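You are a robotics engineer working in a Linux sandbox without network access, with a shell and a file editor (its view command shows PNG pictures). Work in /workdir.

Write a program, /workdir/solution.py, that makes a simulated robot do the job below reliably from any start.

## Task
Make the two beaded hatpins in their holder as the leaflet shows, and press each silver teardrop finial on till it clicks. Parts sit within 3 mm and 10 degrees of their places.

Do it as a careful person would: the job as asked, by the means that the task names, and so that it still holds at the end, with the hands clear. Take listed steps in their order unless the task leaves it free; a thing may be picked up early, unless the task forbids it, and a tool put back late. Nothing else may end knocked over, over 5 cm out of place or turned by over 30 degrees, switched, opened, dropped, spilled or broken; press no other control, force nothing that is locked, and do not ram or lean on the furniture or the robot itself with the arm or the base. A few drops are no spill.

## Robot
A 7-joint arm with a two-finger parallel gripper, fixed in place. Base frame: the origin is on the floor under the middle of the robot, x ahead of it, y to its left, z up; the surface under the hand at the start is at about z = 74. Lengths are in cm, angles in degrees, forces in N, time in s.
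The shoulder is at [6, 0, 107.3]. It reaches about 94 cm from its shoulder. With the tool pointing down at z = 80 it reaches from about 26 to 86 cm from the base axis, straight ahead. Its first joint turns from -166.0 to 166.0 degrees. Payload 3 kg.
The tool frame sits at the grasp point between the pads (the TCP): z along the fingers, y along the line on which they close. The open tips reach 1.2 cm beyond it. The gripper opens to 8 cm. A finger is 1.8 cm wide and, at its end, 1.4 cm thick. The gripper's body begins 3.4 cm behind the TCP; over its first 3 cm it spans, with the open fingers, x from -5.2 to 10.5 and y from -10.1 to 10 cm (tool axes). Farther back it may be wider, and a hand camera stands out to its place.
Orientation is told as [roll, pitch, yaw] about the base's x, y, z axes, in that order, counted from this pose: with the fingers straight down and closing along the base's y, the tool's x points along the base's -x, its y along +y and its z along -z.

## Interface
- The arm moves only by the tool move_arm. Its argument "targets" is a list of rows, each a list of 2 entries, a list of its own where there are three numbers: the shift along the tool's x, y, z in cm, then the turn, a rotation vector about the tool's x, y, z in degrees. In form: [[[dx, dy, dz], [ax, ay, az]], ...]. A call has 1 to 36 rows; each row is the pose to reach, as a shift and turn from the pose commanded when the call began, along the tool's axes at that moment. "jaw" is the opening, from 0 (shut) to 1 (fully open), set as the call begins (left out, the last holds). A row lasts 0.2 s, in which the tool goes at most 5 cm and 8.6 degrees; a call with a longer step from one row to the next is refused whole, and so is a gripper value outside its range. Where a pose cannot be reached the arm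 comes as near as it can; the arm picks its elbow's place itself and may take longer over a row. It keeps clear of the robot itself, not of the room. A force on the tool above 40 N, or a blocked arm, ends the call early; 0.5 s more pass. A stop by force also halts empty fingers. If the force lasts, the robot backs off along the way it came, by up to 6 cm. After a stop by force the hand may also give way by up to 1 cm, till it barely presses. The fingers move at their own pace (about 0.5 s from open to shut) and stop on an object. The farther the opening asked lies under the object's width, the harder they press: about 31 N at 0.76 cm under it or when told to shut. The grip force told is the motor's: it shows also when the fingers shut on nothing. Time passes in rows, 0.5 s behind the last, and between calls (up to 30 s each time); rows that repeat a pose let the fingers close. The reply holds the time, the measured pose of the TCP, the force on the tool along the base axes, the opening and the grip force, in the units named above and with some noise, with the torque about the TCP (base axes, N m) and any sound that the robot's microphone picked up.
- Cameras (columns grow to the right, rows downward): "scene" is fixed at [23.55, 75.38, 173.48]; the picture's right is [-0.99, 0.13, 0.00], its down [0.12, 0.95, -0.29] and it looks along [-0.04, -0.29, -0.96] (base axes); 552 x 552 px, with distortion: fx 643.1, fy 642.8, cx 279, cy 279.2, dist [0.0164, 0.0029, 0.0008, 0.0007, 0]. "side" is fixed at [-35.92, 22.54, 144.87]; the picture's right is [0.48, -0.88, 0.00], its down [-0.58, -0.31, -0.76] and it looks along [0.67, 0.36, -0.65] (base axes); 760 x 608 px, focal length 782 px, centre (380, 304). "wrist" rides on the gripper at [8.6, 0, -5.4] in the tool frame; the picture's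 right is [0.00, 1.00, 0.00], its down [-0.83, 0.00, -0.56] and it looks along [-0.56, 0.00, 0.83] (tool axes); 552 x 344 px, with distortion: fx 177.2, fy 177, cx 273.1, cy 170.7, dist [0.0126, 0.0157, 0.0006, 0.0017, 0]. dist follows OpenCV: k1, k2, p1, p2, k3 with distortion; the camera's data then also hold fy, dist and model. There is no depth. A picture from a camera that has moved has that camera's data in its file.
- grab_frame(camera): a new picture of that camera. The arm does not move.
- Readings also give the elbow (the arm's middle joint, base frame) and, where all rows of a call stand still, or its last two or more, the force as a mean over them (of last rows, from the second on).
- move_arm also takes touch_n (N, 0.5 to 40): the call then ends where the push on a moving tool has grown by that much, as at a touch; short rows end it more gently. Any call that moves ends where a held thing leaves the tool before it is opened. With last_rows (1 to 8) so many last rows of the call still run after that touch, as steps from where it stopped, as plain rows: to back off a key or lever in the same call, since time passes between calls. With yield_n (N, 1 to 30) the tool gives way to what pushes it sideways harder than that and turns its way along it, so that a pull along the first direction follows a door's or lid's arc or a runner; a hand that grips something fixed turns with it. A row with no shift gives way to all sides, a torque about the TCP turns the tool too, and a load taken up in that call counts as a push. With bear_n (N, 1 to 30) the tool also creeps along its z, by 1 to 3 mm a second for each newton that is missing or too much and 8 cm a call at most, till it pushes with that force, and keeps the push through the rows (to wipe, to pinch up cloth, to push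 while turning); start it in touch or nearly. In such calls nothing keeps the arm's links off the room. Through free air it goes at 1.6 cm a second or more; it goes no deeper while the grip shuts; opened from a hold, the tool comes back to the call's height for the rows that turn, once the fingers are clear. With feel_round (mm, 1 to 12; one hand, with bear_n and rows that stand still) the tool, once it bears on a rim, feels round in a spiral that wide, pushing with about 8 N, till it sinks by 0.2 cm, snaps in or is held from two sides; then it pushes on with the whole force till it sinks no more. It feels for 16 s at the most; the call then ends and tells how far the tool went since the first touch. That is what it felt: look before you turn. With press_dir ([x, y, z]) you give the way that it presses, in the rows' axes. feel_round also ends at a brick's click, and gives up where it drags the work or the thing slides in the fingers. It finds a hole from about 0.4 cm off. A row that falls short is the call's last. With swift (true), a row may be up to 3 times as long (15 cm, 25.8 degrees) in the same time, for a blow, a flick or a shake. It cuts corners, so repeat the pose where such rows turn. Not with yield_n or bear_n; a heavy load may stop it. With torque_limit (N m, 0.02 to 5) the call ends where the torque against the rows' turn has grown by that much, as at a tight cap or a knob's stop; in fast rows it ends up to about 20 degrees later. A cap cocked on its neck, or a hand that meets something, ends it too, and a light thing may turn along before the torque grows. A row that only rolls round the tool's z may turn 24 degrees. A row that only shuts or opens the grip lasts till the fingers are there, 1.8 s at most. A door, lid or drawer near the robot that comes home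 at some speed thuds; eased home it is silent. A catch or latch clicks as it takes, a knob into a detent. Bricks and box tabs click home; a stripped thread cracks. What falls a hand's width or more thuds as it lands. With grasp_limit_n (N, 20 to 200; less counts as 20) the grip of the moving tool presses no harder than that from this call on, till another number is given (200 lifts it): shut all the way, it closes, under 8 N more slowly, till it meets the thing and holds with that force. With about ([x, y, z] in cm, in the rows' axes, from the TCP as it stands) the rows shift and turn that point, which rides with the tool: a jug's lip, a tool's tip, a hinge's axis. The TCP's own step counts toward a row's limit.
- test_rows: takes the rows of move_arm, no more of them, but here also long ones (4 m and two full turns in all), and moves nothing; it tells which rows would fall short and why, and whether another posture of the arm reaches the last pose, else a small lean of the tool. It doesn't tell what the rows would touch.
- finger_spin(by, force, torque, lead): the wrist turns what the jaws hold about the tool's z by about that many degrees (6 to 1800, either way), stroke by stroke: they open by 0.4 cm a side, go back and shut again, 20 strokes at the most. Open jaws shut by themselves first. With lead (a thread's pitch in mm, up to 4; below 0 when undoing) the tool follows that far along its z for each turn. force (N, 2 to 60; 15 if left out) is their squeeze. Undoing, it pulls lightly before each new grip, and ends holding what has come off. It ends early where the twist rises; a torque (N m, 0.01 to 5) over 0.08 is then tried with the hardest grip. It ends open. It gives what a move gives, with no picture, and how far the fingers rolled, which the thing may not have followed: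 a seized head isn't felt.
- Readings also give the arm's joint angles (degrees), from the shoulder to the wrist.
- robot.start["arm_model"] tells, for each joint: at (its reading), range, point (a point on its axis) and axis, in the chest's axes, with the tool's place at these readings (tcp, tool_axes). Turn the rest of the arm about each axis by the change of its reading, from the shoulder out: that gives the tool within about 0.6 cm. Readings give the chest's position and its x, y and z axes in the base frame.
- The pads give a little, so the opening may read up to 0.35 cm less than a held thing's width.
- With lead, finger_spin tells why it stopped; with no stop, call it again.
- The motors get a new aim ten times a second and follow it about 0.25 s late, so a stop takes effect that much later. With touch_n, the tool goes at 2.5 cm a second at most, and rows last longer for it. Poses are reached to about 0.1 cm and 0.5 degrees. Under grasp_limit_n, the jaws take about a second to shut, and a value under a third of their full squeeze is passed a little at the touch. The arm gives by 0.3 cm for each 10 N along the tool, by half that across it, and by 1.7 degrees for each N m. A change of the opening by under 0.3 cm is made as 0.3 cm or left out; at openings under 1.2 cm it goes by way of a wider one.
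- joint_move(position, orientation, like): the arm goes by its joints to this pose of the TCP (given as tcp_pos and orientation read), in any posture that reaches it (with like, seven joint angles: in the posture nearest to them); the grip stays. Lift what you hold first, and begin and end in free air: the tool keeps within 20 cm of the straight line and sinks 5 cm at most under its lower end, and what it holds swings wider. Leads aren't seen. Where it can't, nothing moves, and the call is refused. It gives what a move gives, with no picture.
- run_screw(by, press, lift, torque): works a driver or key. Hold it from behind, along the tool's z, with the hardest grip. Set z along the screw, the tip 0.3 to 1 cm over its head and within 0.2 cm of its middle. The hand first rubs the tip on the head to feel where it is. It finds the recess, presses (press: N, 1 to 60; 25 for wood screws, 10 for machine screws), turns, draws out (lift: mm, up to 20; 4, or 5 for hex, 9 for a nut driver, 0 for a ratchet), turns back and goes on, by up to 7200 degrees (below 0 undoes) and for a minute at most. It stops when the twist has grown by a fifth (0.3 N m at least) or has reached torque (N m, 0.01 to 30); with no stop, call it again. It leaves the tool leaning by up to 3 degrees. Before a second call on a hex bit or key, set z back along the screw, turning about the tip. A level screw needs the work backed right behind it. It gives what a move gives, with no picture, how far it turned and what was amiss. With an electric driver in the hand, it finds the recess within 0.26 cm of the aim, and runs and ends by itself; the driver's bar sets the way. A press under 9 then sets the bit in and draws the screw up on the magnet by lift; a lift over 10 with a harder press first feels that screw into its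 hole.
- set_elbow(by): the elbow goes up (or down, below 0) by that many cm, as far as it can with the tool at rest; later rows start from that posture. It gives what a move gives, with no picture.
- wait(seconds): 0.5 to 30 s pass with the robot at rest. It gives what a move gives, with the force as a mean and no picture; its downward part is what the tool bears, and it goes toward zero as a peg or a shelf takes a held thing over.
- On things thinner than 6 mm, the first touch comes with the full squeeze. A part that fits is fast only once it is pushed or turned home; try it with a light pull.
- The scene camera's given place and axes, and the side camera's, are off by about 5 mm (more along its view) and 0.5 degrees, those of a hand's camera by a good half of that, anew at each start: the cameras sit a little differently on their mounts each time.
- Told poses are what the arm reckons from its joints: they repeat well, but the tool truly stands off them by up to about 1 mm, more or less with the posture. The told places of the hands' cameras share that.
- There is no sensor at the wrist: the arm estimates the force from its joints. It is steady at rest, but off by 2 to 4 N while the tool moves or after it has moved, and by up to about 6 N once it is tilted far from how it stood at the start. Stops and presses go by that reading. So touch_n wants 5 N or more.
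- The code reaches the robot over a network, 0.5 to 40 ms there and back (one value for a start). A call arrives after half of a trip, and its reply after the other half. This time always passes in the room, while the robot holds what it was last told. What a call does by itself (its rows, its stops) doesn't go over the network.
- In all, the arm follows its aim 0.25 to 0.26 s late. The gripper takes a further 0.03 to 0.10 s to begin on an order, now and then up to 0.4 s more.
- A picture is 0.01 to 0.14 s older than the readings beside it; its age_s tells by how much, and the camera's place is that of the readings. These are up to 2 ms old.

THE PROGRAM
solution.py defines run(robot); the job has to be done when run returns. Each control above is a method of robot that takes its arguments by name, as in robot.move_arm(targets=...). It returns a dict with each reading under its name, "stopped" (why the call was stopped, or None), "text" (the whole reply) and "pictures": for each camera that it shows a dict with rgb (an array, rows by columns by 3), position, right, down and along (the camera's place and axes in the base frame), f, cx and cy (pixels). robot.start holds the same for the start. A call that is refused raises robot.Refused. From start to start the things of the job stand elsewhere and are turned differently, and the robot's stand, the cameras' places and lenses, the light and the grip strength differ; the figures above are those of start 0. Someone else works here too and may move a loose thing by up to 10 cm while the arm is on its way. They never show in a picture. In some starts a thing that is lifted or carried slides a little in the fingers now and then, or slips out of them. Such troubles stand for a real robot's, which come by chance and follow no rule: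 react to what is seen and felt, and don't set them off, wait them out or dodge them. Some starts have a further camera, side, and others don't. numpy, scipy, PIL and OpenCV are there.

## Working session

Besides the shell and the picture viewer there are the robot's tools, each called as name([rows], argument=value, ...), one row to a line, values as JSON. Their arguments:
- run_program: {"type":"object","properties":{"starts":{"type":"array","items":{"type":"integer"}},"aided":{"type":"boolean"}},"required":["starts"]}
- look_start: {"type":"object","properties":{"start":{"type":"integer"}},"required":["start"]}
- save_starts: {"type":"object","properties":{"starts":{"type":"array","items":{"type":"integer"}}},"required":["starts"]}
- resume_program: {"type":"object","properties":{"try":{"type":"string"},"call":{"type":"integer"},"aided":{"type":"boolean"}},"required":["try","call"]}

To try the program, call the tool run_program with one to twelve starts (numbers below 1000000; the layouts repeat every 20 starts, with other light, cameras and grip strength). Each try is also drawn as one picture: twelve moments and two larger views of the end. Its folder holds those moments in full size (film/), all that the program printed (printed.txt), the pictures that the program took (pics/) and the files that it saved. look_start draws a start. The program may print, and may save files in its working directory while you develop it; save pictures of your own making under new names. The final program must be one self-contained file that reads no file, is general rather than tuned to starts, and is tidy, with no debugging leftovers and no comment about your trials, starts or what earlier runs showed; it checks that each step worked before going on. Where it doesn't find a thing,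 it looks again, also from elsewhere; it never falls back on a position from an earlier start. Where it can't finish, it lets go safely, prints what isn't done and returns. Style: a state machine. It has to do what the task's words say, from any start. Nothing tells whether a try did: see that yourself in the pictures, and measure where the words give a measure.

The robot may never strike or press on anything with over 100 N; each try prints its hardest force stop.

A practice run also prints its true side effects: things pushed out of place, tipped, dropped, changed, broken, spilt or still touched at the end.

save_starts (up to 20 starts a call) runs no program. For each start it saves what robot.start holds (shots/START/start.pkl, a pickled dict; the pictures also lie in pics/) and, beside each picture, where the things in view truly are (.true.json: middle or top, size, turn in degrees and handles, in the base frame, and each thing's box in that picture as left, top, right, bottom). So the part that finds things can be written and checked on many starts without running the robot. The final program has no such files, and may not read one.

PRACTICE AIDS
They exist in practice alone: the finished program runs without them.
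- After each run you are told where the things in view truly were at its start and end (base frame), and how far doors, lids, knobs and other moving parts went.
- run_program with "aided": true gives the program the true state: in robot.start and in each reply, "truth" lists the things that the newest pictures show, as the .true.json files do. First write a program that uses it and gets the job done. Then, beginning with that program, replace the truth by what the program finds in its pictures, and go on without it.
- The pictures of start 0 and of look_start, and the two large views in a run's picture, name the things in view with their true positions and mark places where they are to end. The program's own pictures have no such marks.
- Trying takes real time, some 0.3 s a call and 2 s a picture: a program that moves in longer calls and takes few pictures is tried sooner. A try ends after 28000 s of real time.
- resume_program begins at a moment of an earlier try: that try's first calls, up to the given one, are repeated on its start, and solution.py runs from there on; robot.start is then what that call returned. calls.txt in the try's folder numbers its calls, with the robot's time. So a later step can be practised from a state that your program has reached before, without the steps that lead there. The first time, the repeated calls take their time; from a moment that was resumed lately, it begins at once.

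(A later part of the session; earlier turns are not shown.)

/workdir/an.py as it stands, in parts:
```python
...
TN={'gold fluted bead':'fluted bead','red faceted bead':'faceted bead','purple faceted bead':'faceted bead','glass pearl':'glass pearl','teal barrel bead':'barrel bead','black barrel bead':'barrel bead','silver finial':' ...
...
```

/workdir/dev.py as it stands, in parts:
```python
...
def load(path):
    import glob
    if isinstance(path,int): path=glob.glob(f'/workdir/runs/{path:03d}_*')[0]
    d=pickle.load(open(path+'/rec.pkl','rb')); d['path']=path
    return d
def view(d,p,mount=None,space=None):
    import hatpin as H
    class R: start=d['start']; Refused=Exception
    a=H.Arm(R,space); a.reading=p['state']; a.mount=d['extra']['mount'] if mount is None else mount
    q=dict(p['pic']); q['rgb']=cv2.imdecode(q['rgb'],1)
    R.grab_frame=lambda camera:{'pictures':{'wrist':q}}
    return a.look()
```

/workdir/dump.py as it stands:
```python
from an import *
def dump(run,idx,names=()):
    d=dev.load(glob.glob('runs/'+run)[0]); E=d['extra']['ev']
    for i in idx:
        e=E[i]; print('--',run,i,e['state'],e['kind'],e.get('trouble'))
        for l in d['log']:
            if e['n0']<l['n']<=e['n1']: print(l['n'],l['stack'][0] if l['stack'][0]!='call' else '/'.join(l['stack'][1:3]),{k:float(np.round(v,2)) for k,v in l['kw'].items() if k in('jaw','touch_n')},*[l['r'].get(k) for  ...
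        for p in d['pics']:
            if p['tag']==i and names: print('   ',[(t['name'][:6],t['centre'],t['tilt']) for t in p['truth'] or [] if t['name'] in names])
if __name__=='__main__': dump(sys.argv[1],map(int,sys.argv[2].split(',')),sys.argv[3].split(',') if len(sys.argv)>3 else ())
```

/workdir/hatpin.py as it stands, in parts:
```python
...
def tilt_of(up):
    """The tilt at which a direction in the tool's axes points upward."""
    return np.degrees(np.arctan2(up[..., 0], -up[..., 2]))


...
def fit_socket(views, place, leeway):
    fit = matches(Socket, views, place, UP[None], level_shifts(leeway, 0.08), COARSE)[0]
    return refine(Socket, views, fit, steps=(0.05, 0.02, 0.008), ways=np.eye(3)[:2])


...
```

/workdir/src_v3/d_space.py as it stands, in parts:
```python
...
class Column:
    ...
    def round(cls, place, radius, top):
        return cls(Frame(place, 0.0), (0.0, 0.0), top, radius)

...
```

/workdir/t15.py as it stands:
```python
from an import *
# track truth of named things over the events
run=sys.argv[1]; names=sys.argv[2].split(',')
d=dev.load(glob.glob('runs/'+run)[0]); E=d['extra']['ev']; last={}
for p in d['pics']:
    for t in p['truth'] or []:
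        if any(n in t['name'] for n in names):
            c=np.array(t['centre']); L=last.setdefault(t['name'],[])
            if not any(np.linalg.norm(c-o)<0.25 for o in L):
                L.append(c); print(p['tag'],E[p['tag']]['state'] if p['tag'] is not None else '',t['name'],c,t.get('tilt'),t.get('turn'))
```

```bash
cd /workdir; for s in 21 23 25 27 32; do echo == $s; cat runs/016_start$s/printed.txt | cut -c1-150| head -30; done; python3 t15.py 016_start32 hatpin | cut -c1-100; python3 t15.py 016_start27 hatpin | cut -c1-100
```

```text
== 21
(dropped glass pearl at [ 18. -17.  12.] )
Trouble: the part slipped out of the fingers.
(dropped hatpin at [ 0.  0. 18.] )
Trouble: the part slipped out of the fingers.
Trouble: the fingers did not close on the hatpin.
Trouble: the hatpin has gone from its place.
(dropped gold fluted bead at [-8.  0. 17.] )
Trouble: the part slipped out of the fingers.
(dropped gold fluted bead at [ 0.  0. 18.] )
Trouble: the part slipped out of the fingers.
Trouble: no silver finial is to be seen.
Both hatpins are made, and both finials have clicked.
cpu 151 pics 193
== 23
(dropped hatpin at [18. -4. 18.] )
Trouble: the part slipped out of the fingers.
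Trouble: the part slipped out of the fingers.
(dropped gold fluted bead at [-0. -0. 17.] )
Trouble: the part slipped out of the fingers.
Trouble: the fingers met something beside the gold fluted bead.
Trouble: no gold fluted bead is to be seen.
Trouble: no gold fluted bead is to be seen.
Trouble: the robot refused a move (it found no way there; nothing moved).
Trouble: no gold fluted bead is to be seen.
Trouble: the gold fluted bead has gone from its place.
Trouble: no gold fluted bead is to be seen.
Trouble: no gold fluted bead is to be seen.
Not done: gold fluted bead of the right hatpin, glass pearl of the left hatpin, purple faceted bead of the right hatpin, black barrel bead of the left
cpu 125 pics 151
== 25
(dropped hatpin at [14. -8. 18.] )
Trouble: the part slipped out of the fingers.
(dropped gold fluted bead at [ 0. -1. 18.] )
Trouble: the part slipped out of the fingers.
Trouble: no gold fluted bead is to be seen.
Trouble: no gold fluted bead is to be seen.
Trouble: no gold fluted bead is to be seen.
Trouble: no gold fluted bead is to be seen.
Trouble: no gold fluted bead is to be seen.
Trouble: no gold fluted bead is to be seen.
Trouble: no gold fluted bead is to be seen.
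Trouble: no gold fluted bead is to be seen.
Trouble: no gold fluted bead is to be seen.
Not done: gold fluted bead of the right hatpin, glass pearl of the left hatpin, purple faceted bead of the right hatpin, black barrel bead of the left
cpu 104 pics 150
== 27
(dropped hatpin at [-8. -0. 17.] )
Trouble: the part slipped out of the fingers.
Trouble: the fingers cannot get at the hatpin.
Trouble: the fingers cannot get at the hatpin.
Trouble: the hatpin has gone from its place.
Trouble: the hatpin has gone from its place.
Trouble: the fingers cannot get at the hatpin.
Trouble: the fingers cannot get at the hatpin.
Trouble: the fingers cannot get at the hatpin.
Trouble: no hatpin is to be seen.
Trouble: the fingers cannot get at the hatpin.
Trouble: the fingers cannot get at the hatpin.
Trouble: the fingers cannot get at the hatpin.
Trouble: the fingers cannot get at the hatpin.
Not done: hatpin of the right hatpin, gold fluted bead of the left hatpin, teal barrel bead of the right hatpin, red faceted bead of the left hatpin, 
cpu 240 pics 169
== 32
(dropped hatpin at [-8.  0. 17.] )
Trouble: the part slipped out of the fingers.
Trouble: the hatpin has gone from its place.
Trouble: the hatpin does not go into its place.
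Trouble: the hatpin does not go into its place.
Trouble: the hatpin does not go into its place.
Trouble: the hatpin had to be put down again.
(dropped glass pearl at [-6. -1. 15.] )
Trouble: the part slipped out of the fingers.
Trouble: the glass pearl is not in its place on the left hatpin.
(dropped glass pearl at [-21.  -1.  22.] )
Trouble: the part slipped out of the fingers.
(dropped glass pearl at [-12.   1.  18.] )
Trouble: the part slipped out of the fingers.
Trouble: the glass pearl is not in its place on the left hatpin.
Trouble: the glass pearl is not in its place on the left hatpin.
Trouble: the glass pearl is not in its place on the left hatpin.
Trouble: the glass pearl is not in its place on the left hatpin.
Trouble: the glass pearl is not in its place on the left hatpin.
Not done: glass pearl of the left hatpin, purple faceted bead of the right hatpin, black barrel bead of the left hatpin, glass pearl of the right hatp
cpu 188 pics 263
0 find_holder hatpin [39.4 62.3 80.8] 2 None
0 find_holder hatpin [44.9 63.  80.8] 2 None
0 find_holder hatpin holder [24.5 63.5 76.8] 0 None
0 find_holder hatpin leaflet [33.7 83.1 87.3] 0 None
10 aim hatpin [24.8 63.6 87.4] 1 None
12 survey hatpin [17.7 54.8 74.4] 93 None
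22 choose_part hatpin [ 5.6 46.9 74.4] 93 None
24 aim hatpin [17.8 66.1 87.4] 0 None
24 aim hatpin [23.9 60.9 87.4] 0 None
26 aim hatpin [17.5 65.7 87.5] 0 None
26 aim hatpin [23.6 60.6 87.5] 0 None
28 aim hatpin [17.6 66.  87.6] 1 None
28 aim hatpin [22.7 59.8 87.5] 1 None
33 choose_part hatpin [32.9 47.9 74.4] 93 None
35 aim hatpin [23.7 64.  87.5] 1 None
35 aim hatpin [16.2 61.1 87.5] 1 None
39 aim hatpin [23.3 63.9 87.5] 0 None
39 aim hatpin [15.8 61.2 87.5] 0 None
44 choose_part hatpin [ 5.4 47.5 74.4] 93 None
46 aim hatpin [22.7 64.8 87.5] 2 None
46 aim hatpin [15.9 60.8 87.5] 3 None
48 aim hatpin [22.7 65.1 87.6] 3 None
50 aim hatpin [22.8 65.4 87.6] 4 None
60 aim hatpin [16.7 66.5 87.6] 1 None
60 aim hatpin [21.9 60.3 87.5] 1 None
64 aim hatpin [16.  65.9 87.6] 1 None
64 aim hatpin [21.1 59.8 87.6] 1 None
66 verify hatpin [18.4 62.5 81.4] 0 None
71 aim hatpin [31.6 61.5 87.4] 1 None
71 aim hatpin [24.6 65.4 87.4] 1 None
73 verify hatpin [28.1 63.5 81.4] 0 None
104 survey hatpin [18.1 62.6 81.4] 3 None
112 verify hatpin [11.9 61.7 75.7] 86 None
126 survey hatpin [ 3.5 63.5 75.6] 82 None
0 find_holder hatpin [44.7 68.5 80.8] 2 None
0 find_holder hatpin [50.2 67.7 80.8] 2 None
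0 find_holder hatpin holder [29.5 68.5 76.8] 0 None
1 calibrate hatpin leaflet [30.8 91.4 87.3] 0 None
11 aim hatpin [29.9 68.5 87.4] 1 None
13 survey hatpin [17.8 62.  74.4] 93 None
29 aim hatpin [21.9 68.5 87.4] 1 None
31 verify hatpin [25.9 68.5 81.4] 0 None
```

```bash
cd /workdir; python3 an.py 016_start32 | cut -c1-220 | sed -n 10,75p; python3 t15.py 016_start32 holder
```

```text
9 pick_up hatpin n79 p0 open 0.25 held [-0.46 -0.    4.82] 
10 aim hatpin n86 p1  the part slipped out of the fingers
11 recover hatpin n93 p0  
12 survey hatpin n94 p6  
13 clear hatpin n106 p0  
14 choose_part hatpin n106 p3  the hatpin has gone from its place
15 recover hatpin n115 p0  
16 survey hatpin n115 p6  
17 clear hatpin n128 p0  
18 choose_part hatpin n128 p6 sc 0.77 ld 0.22 lean 93/93 err [0.02 0.07 0.05] y139 t0 p93 g[-4.49  0.78] MOVE 
19 pick_up hatpin n140 p1 open 0.12 held [-4.49 -0.    0.79] 
20 put_down hatpin n156 p0 78.34:2 75.25:4 75.24:3 77.66:0 
21 clear hatpin n164 p0  
22 choose_part hatpin n164 p3 sc 0.70 ld 0.22 lean 94/93 err [ 0.05 -0.04  0.09] y-15 t0 p94 g[-2.99  0.72]  
23 pick_up hatpin n170 p1 open 0.12 held [-3.02  0.    0.71] 
24 aim hatpin n179 p2 meas [0.   0.02 0.02] a0.0,0.0 sc 0.17 true [-0.05 -0.03 -0.01] tl 0 pin 0.00 [0. 0.] 
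25 put_in hatpin n186 p0 86.82:-2! 86.82:-1! 
26 aim hatpin n192 p2 meas [0.   0.02 0.06] a0.0,0.0 sc 0.17 true [ 0.02 -0.02 -0.06] tl 0 pin 0.00 [0. 0.] 
27 put_in hatpin n198 p0 86.78:1! 86.78:1! 
28 aim hatpin n203 p2 meas [0.   0.02 0.03] a0.0,0.0 sc 0.13 true [ 0.05 -0.04 -0.11] tl 1 pin 0.00 [0. 0.] 
29 put_in hatpin n209 p0 86.76:-2! 86.76:-1! the hatpin does not go into its place
30 recover hatpin n217 p0  
31 put_down hatpin n217 p0 78.28:2 75.29:2 75.29:2 77.26:1 
32 clear hatpin n226 p0  
33 choose_part hatpin n226 p3 sc 0.76 ld 0.18 lean 94/93 err [-0.04 -0.02  0.09] y75 t30 p-64 g[2.14 2.4 ]  
34 pick_up hatpin n233 p1 open 0.09 held [ 2.2  -0.    2.38] 
35 aim hatpin n240 p2 meas [-0.07  0.04  0.11] a0.0,0.0 sc 0.54 true [-0.04  0.03 -0.01] tl 1 pin 0.00 [0. 0.] 
36 put_in hatpin n247 p0 86.79:-1! 86.79:-2! 
37 aim hatpin n254 p2 meas [-0.04  0.04  0.06] a0.0,0.0 sc 0.55 true [-0.01  0.    0.  ] tl 0 pin 0.00 [0. 0.] 
38 put_in hatpin n260 p0 86.81:-2! 86.82:-0! 
39 aim hatpin n268 p2 meas [ 0.    0.02 -0.01] a0.0,0.0 sc 0.56 true [-0.04  0.03 -0.06] tl 0 pin 0.00 [0. 0.] 
40 put_in hatpin n274 p0 86.81:0! 86.81:-1! the hatpin does not go into its place
41 recover hatpin n279 p0  
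42 put_down hatpin n279 p0 78.58:1 75.5:4 75.5:2 77.52:3 
43 clear hatpin n288 p0  
44 choose_part hatpin n288 p3 sc 0.68 ld 0.15 lean 91/93 err [ 0.03 -0.07  0.08] y134 t15 p-76 g[3.82 2.04]  
45 pick_up hatpin n294 p1 open 0.12 held [3.8 0.  2. ] 
46 aim hatpin n301 p2 meas [ 0.04  0.04 -0.14] a0.0,0.0 sc 0.65 true [-0.08  0.03 -0.05] tl 3 pin 0.00 [0. 0.] 
47 put_in hatpin n308 p0 87.9:0! 87.9:0! 
48 aim hatpin n314 p2 meas [0. 0. 0.] a0.0,0.0 sc 0.65 true [-0.16  0.04  0.17] tl 4 pin 0.00 [0. 0.] 
49 put_in hatpin n320 p0 87.9:-2! 87.89:-2! 
50 aim hatpin n328 p2 meas [ 0.02  0.   -0.07] a0.0,0.0 sc 0.63 true [-0.15 -0.03  0.08] tl 4 pin 0.00 [0. 0.] 
51 put_in hatpin n334 p0 87.88:-1! 87.87:0! the hatpin does not go into its place
52 recover hatpin n342 p0  
53 put_down hatpin n342 p0 78.21:0 75.52:3! 75.62:2 78.05:1 the hatpin had to be put down again
54 recover hatpin n350 p0  
55 survey hatpin n350 p6  
56 clear hatpin n363 p3  
57 clear hatpin n370 p0  
58 choose_part hatpin n370 p3 sc 0.76 ld 0.20 lean 94/93 err [-0.04 -0.05  0.07] y-64 t0 p94 g[-2.99  0.74]  
59 pick_up hatpin n376 p1 open 0.12 held [-2.96  0.    0.76] 
60 aim hatpin n385 p2 meas [0. 0. 0.] a0.0,0.0 sc 0.13 true [ 0.12 -0.03  0.15] tl 1 pin 0.00 [0. 0.] 
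61 put_in hatpin n394 p0 86.65:-0! 86.65:0! 
62 aim hatpin n402 p2 meas [0. 0. 0.] a0.0,0.0 sc 0.14 true [ 0.13 -0.05 -0.06] tl 1 pin 0.00 [0. 0.] 
63 put_in hatpin n408 p0 86.64:-0! 86.63:-3! 
64 aim hatpin n416 p2 meas [0. 0. 0.] a0.0,0.0 sc 0.14 true [ 0.14 -0.07 -0.14] tl 1 pin 0.00 [0. 0.] 
65 put_in hatpin n422 p0 82.84:3 82.74:-0 
66 verify hatpin n429 p2  
67 clear hatpin n440 p3  
68 clear hatpin n446 p0  
69 choose_part hatpin n446 p3 sc 0.33 ld inf lean 1/2 err [-0.06  0.01  0.05] y20 t5 p6 g[-0.48  4.77]  
70 pick_up hatpin n455 p0 open 0.25 held [-0.54 -0.    4.87] 
71 aim hatpin n463 p2 meas [0.   0.02 0.  ] a0.0,0.0 sc 0.27 true [ 0.02 -0.03  0.04] tl 1 pin 0.00 [0. 0.] 
72 put_in hatpin n469 p0 84.97:1! 84.97:1 
73 verify hatpin n474 p2  
74 clear gold f n480 p0  
0 find_holder hatpin holder [24.5 63.5 76.8] 0 None
```

```bash
cd /workdir; python3 dump.py 016_start32 24,25,65 hatpin,"hatpin holder" | cut -c1-260; python3 - <<'E'
import sys; sys.path.insert(0,'/workdir')
from an import *
d=dev.load('runs/016_start32'); E=d['extra']['ev']
for i in (2,24,26,28,35,60,64,71): print(i,E[i]['socks'],E[i]['entry'] and E[i]['entry']['position'])
for p in d['pics'][::20]:
    print([ (t['centre'],t.get('turn'),t.get('yaw')) for t in p['truth'] or [] if 'holder' in t['name']])
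E
```

```text
-- 016_start32 24 aim hatpin None
180 move/settle {} [4.16, 47.26, 90.29] [-0.1, 0.0, -15.2] [-1.6, -0.8, 2.3] 0.12  
181 swing/swing {} [15.71, 49.89, 86.46] [-49.9, 3.5, 96.6] [-3.4, 0.6, -0.4] 0.12  
182 swing/swing {} [17.33, 65.3, 90.52] [-178.5, 86.0, 51.5] [-1.2, 0.6, -3.4] 0.12  
183 move/lower {'touch_n': 9.0} [17.32, 65.34, 89.03] [179.4, 86.5, 49.4] [0.8, 1.4, -1.1] 0.12  
185 move/settle {} [23.38, 60.1, 89.05] [-179.6, 86.5, 50.0] [-1.8, -1.5, -3.5] 0.12  
    [('hatpin', [17.8, 66.1, 87.4], 0), ('hatpin', [44.9, 63.0, 80.8], 2), ('hatpin', [24.5, 63.5, 76.8], 0)]
    [('hatpin', [23.9, 60.9, 87.4], 0), ('hatpin', [44.9, 63.0, 80.8], 2), ('hatpin', [24.5, 63.5, 76.8], 0)]
-- 016_start32 25 put_in hatpin None
187 move/settle {} [20.02, 62.38, 89.04] [179.6, 86.5, 49.7] [0.3, -0.2, -2.7] 0.12  
188 move/settle {} [20.07, 62.45, 87.78] [-178.2, 86.0, 51.9] [0.0, -1.0, -3.6] 0.12  
189 move/settle {} [20.06, 62.43, 87.7] [179.2, 86.3, 49.0] [0.2, -1.7, -4.3] 0.12  
190 move/feel {'touch_n': 6.0} [20.07, 62.5, 86.82] [179.3, 86.3, 49.0] [-0.7, -0.5, -1.7] 0.12  stopped in row 8: the force on the tool changed by as much a
191 move/feel {'touch_n': 6.0} [20.06, 62.49, 86.82] [178.9, 86.3, 48.7] [-1.2, -1.9, -0.7] 0.12  stopped in row 4: the force on the tool changed by as much a
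192 move/settle {} [20.03, 62.37, 89.04] [179.3, 86.3, 49.1] [1.7, -0.4, -4.0] 0.12  
-- 016_start32 65 put_in hatpin None
423 move/settle {} [17.69, 61.85, 88.92] [177.5, 86.6, 37.4] [0.0, -1.8, -4.1] 0.12  
424 move/settle {} [17.68, 61.9, 87.74] [177.5, 86.6, 37.4] [0.4, -0.9, -0.1] 0.12  
425 move/settle {} [17.72, 61.89, 87.61] [-178.6, 86.2, 41.4] [0.5, -1.3, -0.6] 0.12  
426 move/settle {} [17.68, 61.88, 87.75] [-178.6, 86.2, 41.3] [0.7, -3.2, -1.2] 0.12  
427 move/settle {} [17.67, 61.87, 87.64] [-174.7, 86.8, 45.2] [0.5, -2.2, -0.5] 0.12  
428 move/feel {'touch_n': 6.0} [17.77, 61.94, 82.84] [177.5, 86.5, 37.4] [-0.2, -1.6, 3.2] 0.12  
429 set_jaw/put_in {'jaw': 0.18} [17.81, 61.93, 82.74] [177.6, 86.5, 37.5] [-1.2, -0.5, -0.3] 1.43  
2 [array([20.95, 63.43, 79.58]), array([28.16, 63.42, 79.58])] None
24 [array([20.63, 63.11, 79.58]), array([28.16, 63.42, 79.58])] [20.05 62.42 86.83]
26 [array([20.31, 62.79, 79.58]), array([28.16, 63.42, 79.58])] [19.73 62.1  86.83]
28 [array([20.  , 62.48, 79.58]), array([28.16, 63.42, 79.58])] [19.31 61.9  86.83]
35 [array([19.97, 62.37, 79.58]), array([28.16, 63.42, 79.58])] [20.37 61.27 86.88]
60 [array([19.07, 63.1 , 79.58]), array([28.16, 63.42, 79.58])] [18.5  62.65 86.79]
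64 [array([18.44, 62.47, 79.58]), array([28.16, 63.42, 79.58])] [17.71 61.88 86.77]
71 [array([18.44, 62.47, 79.58]), array([28.17, 63.44, 79.58])] [28.16 63.42 88.76]
[([24.5, 63.5, 76.8], None, 0.0)]
[([24.5, 63.5, 76.8], None, 0.0)]
[([24.5, 63.5, 76.8], None, 0.0)]
[([24.5, 63.5, 76.8], None, 0.0)]
[([24.5, 63.5, 76.8], None, 0.0)]
[([24.5, 63.5, 76.8], None, 0.0)]
[]
[([24.5, 63.5, 76.8], None, 0.0)]
[([24.5, 63.5, 76.8], None, 0.0)]
[([24.5, 63.5, 76.8], None, 0.0)]
[([24.5, 63.5, 76.8], None, 0.0)]
[]
[]
[([24.5, 63.5, 76.8], None, 0.0)]
```

```bash
cd /workdir; cat t13.py | head -40; python3 an.py 016_start27 | cut -c1-200 | sed -n 10,50p; ls runs/016_start27 runs/016_start27/film
```

```text
# evidence of the verification pictures: true part, and the next part (absent)
from an import *
def rebuild(d,upto=None):
    class R: start=d['start']; Refused=Exception
    j=Job(R); j.scout.set_holder(d['extra']['sockets']); j.arm.mount=d['extra']['mount']; E=d['extra']['ev']
    i=[i for i,e in enumerate(E) if e['state']=='survey'][0]
    j.scout.chart_table([dev.view(d,p,space=j.space) for p in d['pics'] if p['tag']==i]); j.space.floor=j.space.table
    j.planner=Planner(j.arm,j.scout.holder); j.stacks=[Stack(s,k) for s,k in zip(('left','right'),j.scout.sockets)]
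    for i,e in enumerate(E[:upto] if upto else []):
        if e['state']=='verify' and 'trouble' not in e:
            s=j.stacks[e['stack'][0]=='r']; s.kinds.append(KINDS[e['kind']]); j.space.things[s.name]=s.column(s.kinds[-1]); s.pin=Fit(**e['pins'][e['stack'][0]=='r'])
    if upto:
        for n,r,c in E[upto]['parts']:
            if np.linalg.norm(c-E[upto]['part']['fit']['centre'])>.01: j.scout.note(Part({KINDS[n]:r},Fit(c,UP)))
        j.part=Part({KINDS[E[upto]['kind']]:1.},Fit(**E[upto]['part']['fit'])); j.scout.note(j.part)
    return j
if __name__=='__main__':
  T={};N={}
  for path in sum((sorted(glob.glob('runs/'+a)) for a in sys.argv[1:]),[]):
    d=dev.load(path); j=rebuild(d)
    for i,e in enumerate(d['extra']['ev']):
        side=e['stack'] and e['stack'][0]=='r'; V=[dev.view(d,p,space=j.space) for p in d['pics'] if p['tag']==i] if e['state'] in('verify','aim') else []
        if e['state']=='aim' and e['kind']=='hatpin' and V: N.setdefault('hatpin',[]).append(0)
        if e['state']!='verify' or 'trouble' in e: continue
        s=j.stacks[side]; k=KINDS[e['kind']]; s.pin=Fit(**e['pins'][side]); n=len(s.kinds); j.space.things[s.name]=s.column(k)
        if k is HATPIN and not side: N.setdefault('hatpin',[]).append(j.stacks[1].evidence(V,k,0,e['cloth']))
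        T.setdefault((side,k.name),[]).append(s.evidence(V,k,n,e['cloth'])); s.kinds.append(k)
        if n<5: nk=LEAFLET[n+1][side]; N.setdefault((side,nk.name),[]).append(s.evidence(V,nk,n+1,e['cloth']))
  for k in T:
    n=N.get(k,N['hatpin']); print(k,len(T[k]),'true',np.percentile(T[k],[0,20,50]),'null',np.percentile(n,[50,80,100]))
9 choose_part hatpin n82 p6 sc 0.30 ld inf lean 1/2 err [-0.04  0.01  0.05] y60 t-10 p-9 g[0.71 4.74]  
10 pick_up hatpin n97 p0 open 0.25 held [ 0.63 -0.    4.67] 
11 aim hatpin n104 p1  the part slipped out of the fingers
12 recover hatpin n111 p0  
13 survey hatpin n112 p6  
14 clear hatpin n124 p0  
15 choose_part hatpin n124 p3  the fingers cannot get at the hatpin
16 recover hatpin n130 p0  
17 survey hatpin n130 p6  
18 clear hatpin n144 p0  
19 choose_part hatpin n144 p3  the fingers cannot get at the hatpin
20 recover hatpin n150 p0  
21 survey hatpin n150 p6  
22 clear hatpin n163 p0  
23 choose_part hatpin n163 p3  the hatpin has gone from its place
24 recover hatpin n171 p0  
25 survey hatpin n171 p6  
26 clear hatpin n184 p0  
27 choose_part hatpin n184 p3 sc 0.25 ld inf lean 2/2 err [-0.    0.03  0.05] y90 t-20 p-19 g[1.43 4.57]  
28 pick_up hatpin n190 p0 open 0.25 held [ 1.4  -0.    4.53] 
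29 aim hatpin n197 p2 meas [-0.02  0.02 -0.07] a0.2,0.6 sc 0.58 true [-0.02  0.01 -0.01] tl 1 pin 0.00 [0. 0.] 
30 put_in hatpin n203 p0 84.73:4 84.55:1 
31 verify hatpin n210 p2  
32 clear hatpin n216 p0  
33 choose_part hatpin n216 p3  the hatpin has gone from its place
34 recover hatpin n224 p0  
35 survey hatpin n224 p5  
36 clear hatpin n235 p0  
37 choose_part hatpin n235 p3  the fingers cannot get at the hatpin
38 recover hatpin n243 p0  
39 survey hatpin n243 p6  
40 clear hatpin n256 p0  
41 choose_part hatpin n256 p6  the fingers cannot get at the hatpin
42 recover hatpin n271 p0  
43 survey hatpin n271 p6  
44 clear hatpin n284 p0  
45 choose_part hatpin n284 p3  the fingers cannot get at the hatpin
46 recover hatpin n293 p0  
47 survey hatpin n293 p6  
48 clear hatpin n307 p0  
49 choose_part hatpin n307 p9  no hatpin is to be seen
runs/016_start27:
calls.txt
film
film.png
hatpin_used.py
pics
printed.txt
rec.pkl
solution.py

runs/016_start27/film:
00_0s.png
01_25s.png
02_66s.png
03_97s.png
04_124s.png
05_157s.png
06_224s.png
07_301s.png
08_379s.png
09_470s.png
10_659s.png
11_756s.png
```

```bash
cd /workdir; cat > t17.py <<'E'
from t13 import *
d=dev.load('runs/016_start27'); E=d['extra']['ev']
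print(E[15]['part']); print([(n,r,c) for n,r,c in E[15]['parts'] if r>.15])
P=[p for p in d['pics'] if p['tag']==15]
ims=[cv2.imdecode(p['pic']['rgb'],1) for p in P]+[cv2.imdecode(p['pic']['rgb'],1) for p in d['pics'] if p['tag']==13][:1]
cv2.imwrite('v/a.png',np.vstack([np.hstack(ims[:2]),np.hstack(ims[2:4])])[...,::-1])
E
python3 t17.py
```

```text
{'fit': {'centre': array([17.79, 63.42, 74.48]), 'axis': array([-0.01, -1.  , -0.05]), 'score': 0.8091779947280884, 'lead': 0.2334797978401184}, 'slot': None}
[('gold fluted bead', np.float64(0.65), array([-0.7 , 72.25, 74.41])), ('black barrel bead', np.float32(0.59), array([22.08, 78.06, 74.76])), ('gold fluted bead', np.float64(0.57), array([12.42, 78.03, 74.41])), ('spare green bead', np.float32(0.56), array([ 4.55, 66.46, 75.64])), ('glass pearl', np.float32(0.53), array([30.56, 57.23, 74.66])), ('red faceted bead', np.float32(0.5), array([25.61, 51.36, 74.96])), ('glass pearl', np.float32(0.5), array([34.12, 51.5 , 74.71])), ('purple faceted bead', np.float32(0.42), array([ 1.99, 78.59, 74.96])), ('teal barrel bead', np.float32(0.4), array([17.29, 78.58, 74.76])), ('silver finial', np.float32(0.3), array([49.23, 77.03, 74.54])), ('silver finial', np.float32(0.29), array([47.96, 73.37, 74.54])), ('hatpin', 0.4, array([44.66, 68.59, 79.44])), ('hatpin', 0.4, array([50.2 , 67.79, 79.44])), ('hatpin', np.float64(0.78), array([17.79, 63.42, 74.48]))]
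```

View /workdir/v/a.png

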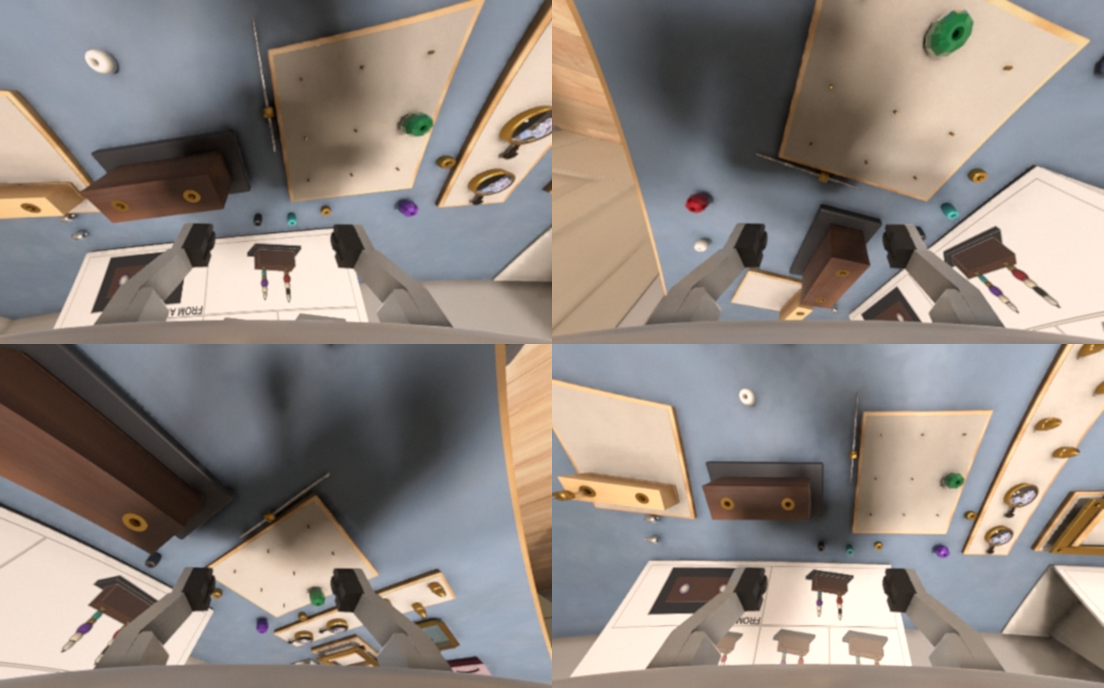

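```bash
cd /workdir; cat > t18.py <<'E'
from an import *
# things that jumped while not held
for r in sorted(glob.glob('runs/01[0-4]*')):
    try: d=dev.load(r); E=d['extra']['ev']
    except Exception: continue
    first={}
    for t in d['start'].get('truth') or []: first.setdefault(t['name'],[]).append(np.array(t['centre']))
    out=[]
    for p in d['pics']:
        if p['tag'] is None: continue
        for t in p['truth'] or []:
            c=np.array(t['centre']); L=first.setdefault(t['name'],[])
            if not any(np.linalg.norm(c-o)<1.0 for o in L):
                small=t['name'] in TN.values()
                if L and not small: out.append((p['tag'],t['name'],c.tolist()))
                L.append(c)
    print(r,out[:4])
E
python3 t18.py | cut -c1-220
```

```text
runs/011_start0 [(2, 'acorn nut', [-8.7, 50.2, 75.7]), (2, 'bluebell charm', [-10.5, 59.7, 75.4]), (69, 'acorn nut', [-12.3, 53.3, 75.7]), (75, 'acorn nut', [-12.3, 47.1, 75.7])]
runs/011_start13 [(2, 'acorn nut', [-8.7, 44.0, 75.7]), (2, 'bluebell charm', [-10.5, 59.7, 75.4])]
runs/012_start1 [(2, 'acorn nut', [-3.7, 39.0, 75.7]), (2, 'bluebell charm', [-5.5, 61.3, 75.4]), (78, 'acorn nut', [-7.3, 48.3, 75.7]), (86, 'acorn nut', [-7.3, 42.1, 75.7])]
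runs/012_start12 [(2, 'acorn nut', [-8.7, 55.2, 75.7]), (2, 'bluebell charm', [-10.5, 64.7, 75.4]), (42, 'acorn nut', [-12.3, 52.1, 75.7]), (42, 'acorn nut', [-12.3, 58.3, 75.7])]
runs/012_start2 [(2, 'acorn nut', [-13.7, 55.2, 75.7]), (37, 'acorn nut', [-17.3, 52.1, 75.7]), (37, 'acorn nut', [-17.3, 58.3, 75.7]), (43, 'bluebell charm', [-15.5, 64.7, 75.4])]
runs/012_start3 [(0, 'acorn nut', [-13.7, 60.2, 75.7]), (2, 'bluebell charm', [-15.5, 69.7, 75.4]), (57, 'acorn nut', [-17.3, 63.3, 75.7])]
runs/012_start5 [(2, 'bluebell charm', [24.2, 60.2, 75.4])]
runs/012_start6 [(2, 'bluebell charm', [-5.5, 59.7, 75.4])]
runs/012_start7 [(0, 'acorn nut', [-3.7, 60.2, 75.7]), (0, 'acorn nut', [-7.3, 57.1, 75.7]), (2, 'bluebell charm', [-5.5, 69.7, 75.4]), (36, 'acorn nut', [-7.3, 63.3, 75.7])]
runs/012_start8 [(2, 'bluebell charm', [-10.5, 64.7, 75.4]), (48, 'acorn nut', [-12.3, 58.3, 75.7]), (54, 'acorn nut', [-12.3, 52.1, 75.7])]
runs/014_start0 [(2, 'acorn nut', [-8.7, 50.2, 75.7]), (2, 'bluebell charm', [-10.5, 59.7, 75.4]), (84, 'acorn nut', [-12.3, 53.3, 75.7])]
runs/014_start10 [(0, 'acorn nut', [-8.7, 49.0, 75.7]), (2, 'bluebell charm', [-10.5, 64.7, 75.4]), (61, 'acorn nut', [-12.3, 58.3, 75.7])]
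runs/014_start11 [(0, 'acorn nut', [-3.7, 60.2, 75.7]), (0, 'acorn nut', [-7.3, 57.1, 75.7]), (0, 'acorn nut', [-7.3, 63.3, 75.7]), (6, 'bluebell charm', [-5.5, 69.7, 75.4])]
runs/014_start14 [(2, 'bluebell charm', [-20.5, 54.7, 75.4])]
runs/014_start15 [(2, 'bluebell charm', [31.3, 60.9, 75.4])]
runs/014_start16 [(2, 'acorn nut', [-13.7, 60.2, 75.7]), (2, 'bluebell charm', [-15.5, 69.7, 75.4]), (30, 'acorn nut', [-17.3, 63.3, 75.7]), (38, 'acorn nut', [-17.3, 57.1, 75.7])]
runs/014_start17 [(2, 'acorn nut', [-8.7, 50.2, 75.7]), (2, 'bluebell charm', [-10.5, 59.7, 75.4]), (39, 'acorn nut', [-12.3, 47.1, 75.7])]
runs/014_start18 [(2, 'bluebell charm', [38.3, 60.2, 75.4])]
runs/014_start19 [(2, 'bluebell charm', [31.3, 53.2, 75.4])]
runs/014_start4 [(2, 'bluebell charm', [34.8, 56.7, 75.4])]
runs/014_start7 [(0, 'acorn nut', [-3.7, 60.2, 75.7]), (0, 'acorn nut', [-7.3, 57.1, 75.7]), (2, 'bluebell charm', [-5.5, 69.7, 75.4]), (84, 'acorn nut', [-7.3, 63.3, 75.7])]
runs/014_start9 [(2, 'bluebell charm', [31.2, 60.2, 75.4]), (55, 'acorn nut', [25.5, 57.0, 75.7])]
```

```bash
cd /workdir; cat > t19.py <<'E'
from an import *
S=[];PS={}
for r in sorted(glob.glob('runs/01[246]*')):
    d=dev.load(r); E=d['extra']['ev']
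    for i,e in enumerate(E):
        if e['state']!='aim' or 'trouble' in e: continue
        side=int(e['stack'][0]=='r')
        if e['kind']=='hatpin':
            V=[dev.view(d,p) for p in d['pics'] if p['tag']==i]; s=d['extra']['sockets'][side]
            f=fit_socket(V,s,0.16); print(r,i,round(tilt_of(e['held']['axis'])),round(f.score,2),(f.centre-s)[:2])
        else: PS.setdefault(e['kind'],[]).append(e['pins'][side]['score'])
for k,v in PS.items(): print(k,len(v),np.percentile(v,[0,3,10,50]))
E
python3 t19.py | cut -c1-220 | awk '{printf "%s | ", $0; if (NR%2==0) print ""}'
```

```text
runs/012_start1 9 6 0.45 [0.02 0.  ] | runs/012_start1 15 2 0.42 [0.   0.02] | 
runs/012_start12 9 6 0.57 [-0.01  0.03] | runs/012_start12 15 1 0.54 [-0.03  0.01] | 
runs/012_start2 9 -4 0.5 [0.   0.01] | runs/012_start2 15 -13 0.51 [-0.03 -0.01] | 
runs/012_start3 10 7 0.51 [0.03 0.01] | runs/012_start3 17 1 0.47 [0.   0.01] | 
runs/012_start5 14 6 0.53 [0. 0.] | runs/012_start5 27 7 0.5 [0.03 0.01] | 
runs/012_start6 7 7 0.49 [ 0.03 -0.03] | runs/012_start6 14 -4 0.49 [0. 0.] | 
runs/012_start7 7 -10 0.54 [-0.01  0.01] | runs/012_start7 14 -19 0.52 [ 0.01 -0.01] | 
runs/012_start8 10 -15 0.49 [-0.02  0.06] | runs/012_start8 17 -14 0.48 [-0.03  0.03] | 
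runs/014_start0 7 6 0.53 [0.01 0.  ] | runs/014_start0 13 5 0.51 [ 0.   -0.01] | 
runs/014_start10 7 7 0.49 [0. 0.] | runs/014_start10 14 6 0.43 [0.   0.01] | 
runs/014_start11 13 -9 0.55 [0.01 0.01] | runs/014_start11 19 -19 0.52 [0.01 0.01] | 
runs/014_start14 10 6 0.5 [-0.02  0.03] | runs/014_start14 16 6 0.47 [-0.02  0.01] | 
runs/014_start15 8 7 0.45 [0.02 0.01] | runs/014_start15 16 7 0.41 [0.   0.01] | 
runs/014_start16 12 1 0.52 [-0.01  0.  ] | runs/014_start16 18 -9 0.52 [ 0.02 -0.01] | 
runs/014_start17 10 6 0.53 [-0.01  0.02] | runs/014_start17 17 6 0.5 [0.   0.02] | 
runs/014_start18 14 6 0.52 [0.01 0.02] | runs/014_start18 22 7 0.45 [-0.01  0.  ] | 
runs/014_start19 8 7 0.5 [ 0.01 -0.01] | runs/014_start19 16 6 0.46 [0.01 0.01] | 
runs/014_start4 8 7 0.52 [0.02 0.01] | runs/014_start4 16 2 0.49 [-0.01  0.01] | 
runs/014_start7 9 -9 0.54 [-0.03  0.03] | runs/014_start7 15 -19 0.54 [-0.02  0.02] | 
runs/014_start9 9 7 0.54 [0.01 0.01] | runs/014_start9 15 6 0.51 [-0.04 -0.02] | 
runs/016_start21 27 -64 0.38 [-0.1   0.22] | runs/016_start21 38 1 0.52 [-0.03  0.21] | 
runs/016_start22 14 -4 0.51 [ 0.   -0.01] | runs/016_start22 25 -14 0.08 [-0.01  0.05] | 
runs/016_start22 27 -14 0.0 [-0.32 -0.03] | runs/016_start22 29 -14 -0.03 [0.17 0.1 ] | 
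runs/016_start22 36 -13 -0.03 [-0.26 -0.03] | runs/016_start22 38 -13 -0.02 [0.17 0.25] | 
runs/016_start22 40 -13 -0.02 [-0.24  0.1 ] | runs/016_start23 14 4 0.53 [-0.01 -0.01] | 
runs/016_start23 26 8 0.45 [0.   0.01] | runs/016_start25 13 3 0.56 [ 0.01 -0.02] | 
runs/016_start25 20 7 0.52 [-0.01  0.01] | runs/016_start26 7 7 0.56 [-0.01  0.  ] | 
runs/016_start26 18 -3 0.12 [-0.18  0.22] | runs/016_start26 20 -3 -0.11 [-0.32 -0.08] | 
runs/016_start26 22 -3 -0.11 [ 0.16 -0.16] | runs/016_start26 29 -5 -0.11 [-0.29  0.26] | 
runs/016_start26 31 -5 -0.11 [-0.13 -0.29] | runs/016_start26 33 -5 -0.11 [-0.1   0.16] | 
runs/016_start26 40 -6 -0.11 [ 0.25 -0.23] | runs/016_start26 42 -6 -0.11 [ 0.17 -0.1 ] | 
runs/016_start26 44 -6 -0.12 [0.11 0.22] | runs/016_start26 51 -7 -0.1 [-0.32  0.17] | 
runs/016_start26 53 -7 -0.11 [-0.07 -0.08] | runs/016_start26 55 -7 -0.1 [-0.32  0.17] | 
runs/016_start27 29 -19 0.49 [-0.01  0.02] | runs/016_start28 10 -14 0.54 [0.01 0.01] | 
runs/016_start28 21 -20 0.1 [0.01 0.01] | runs/016_start28 23 -20 -0.04 [-0.31 -0.24] | 
runs/016_start28 25 -20 -0.06 [-0.32 -0.08] | runs/016_start28 32 -22 -0.05 [-0.26  0.32] | 
runs/016_start28 34 -22 -0.06 [-0.32 -0.15] | runs/016_start28 36 -22 -0.06 [-0.29  0.  ] | 
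runs/016_start28 43 -22 -0.04 [0.06 0.14] | runs/016_start28 45 -22 -0.04 [0.04 0.17] | 
runs/016_start28 47 -22 -0.07 [0.26 0.32] | runs/016_start28 54 -22 -0.08 [0.02 0.32] | 
runs/016_start28 56 -22 -0.11 [-0.19  0.32] | runs/016_start28 58 -22 -0.09 [0.25 0.24] | 
runs/016_start28 67 -22 -0.1 [0.12 0.26] | runs/016_start28 69 -22 -0.1 [0.  0.2] | 
runs/016_start28 71 -22 -0.09 [-0.31 -0.12] | runs/016_start32 24 94 0.0 [-0.32 -0.32] | 
runs/016_start32 26 94 0.0 [-0.32 -0.32] | runs/016_start32 28 94 0.0 [-0.32 -0.32] | 
runs/016_start32 35 -64 0.34 [ 0.03 -0.01] | runs/016_start32 37 -64 0.35 [ 0.02 -0.06] | 
runs/016_start32 39 -64 0.36 [ 0.01 -0.02] | runs/016_start32 46 -76 0.06 [ 0.03 -0.06] | 
runs/016_start32 48 -76 0.0 [-0.32 -0.32] | runs/016_start32 50 -76 0.0 [-0.32 -0.32] | 
runs/016_start32 60 94 0.0 [-0.32 -0.32] | runs/016_start32 62 94 0.0 [-0.32 -0.32] | 
runs/016_start32 64 94 0.0 [-0.32 -0.32] | runs/016_start32 71 6 0.47 [0.01 0.02] | 
gold fluted bead 43 [0.19 0.24 0.26 0.33] | teal barrel bead 23 [0.23 0.24 0.26 0.35] | 
red faceted bead 22 [0.28 0.28 0.28 0.32] | glass pearl 44 [-0.11 -0.06 -0.    0.16] | 
purple faceted bead 18 [0.14 0.18 0.22 0.24] | black barrel bead 19 [0.17 0.17 0.2  0.24] | 
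silver finial 50 [0.   0.   0.02 0.09] | 
```

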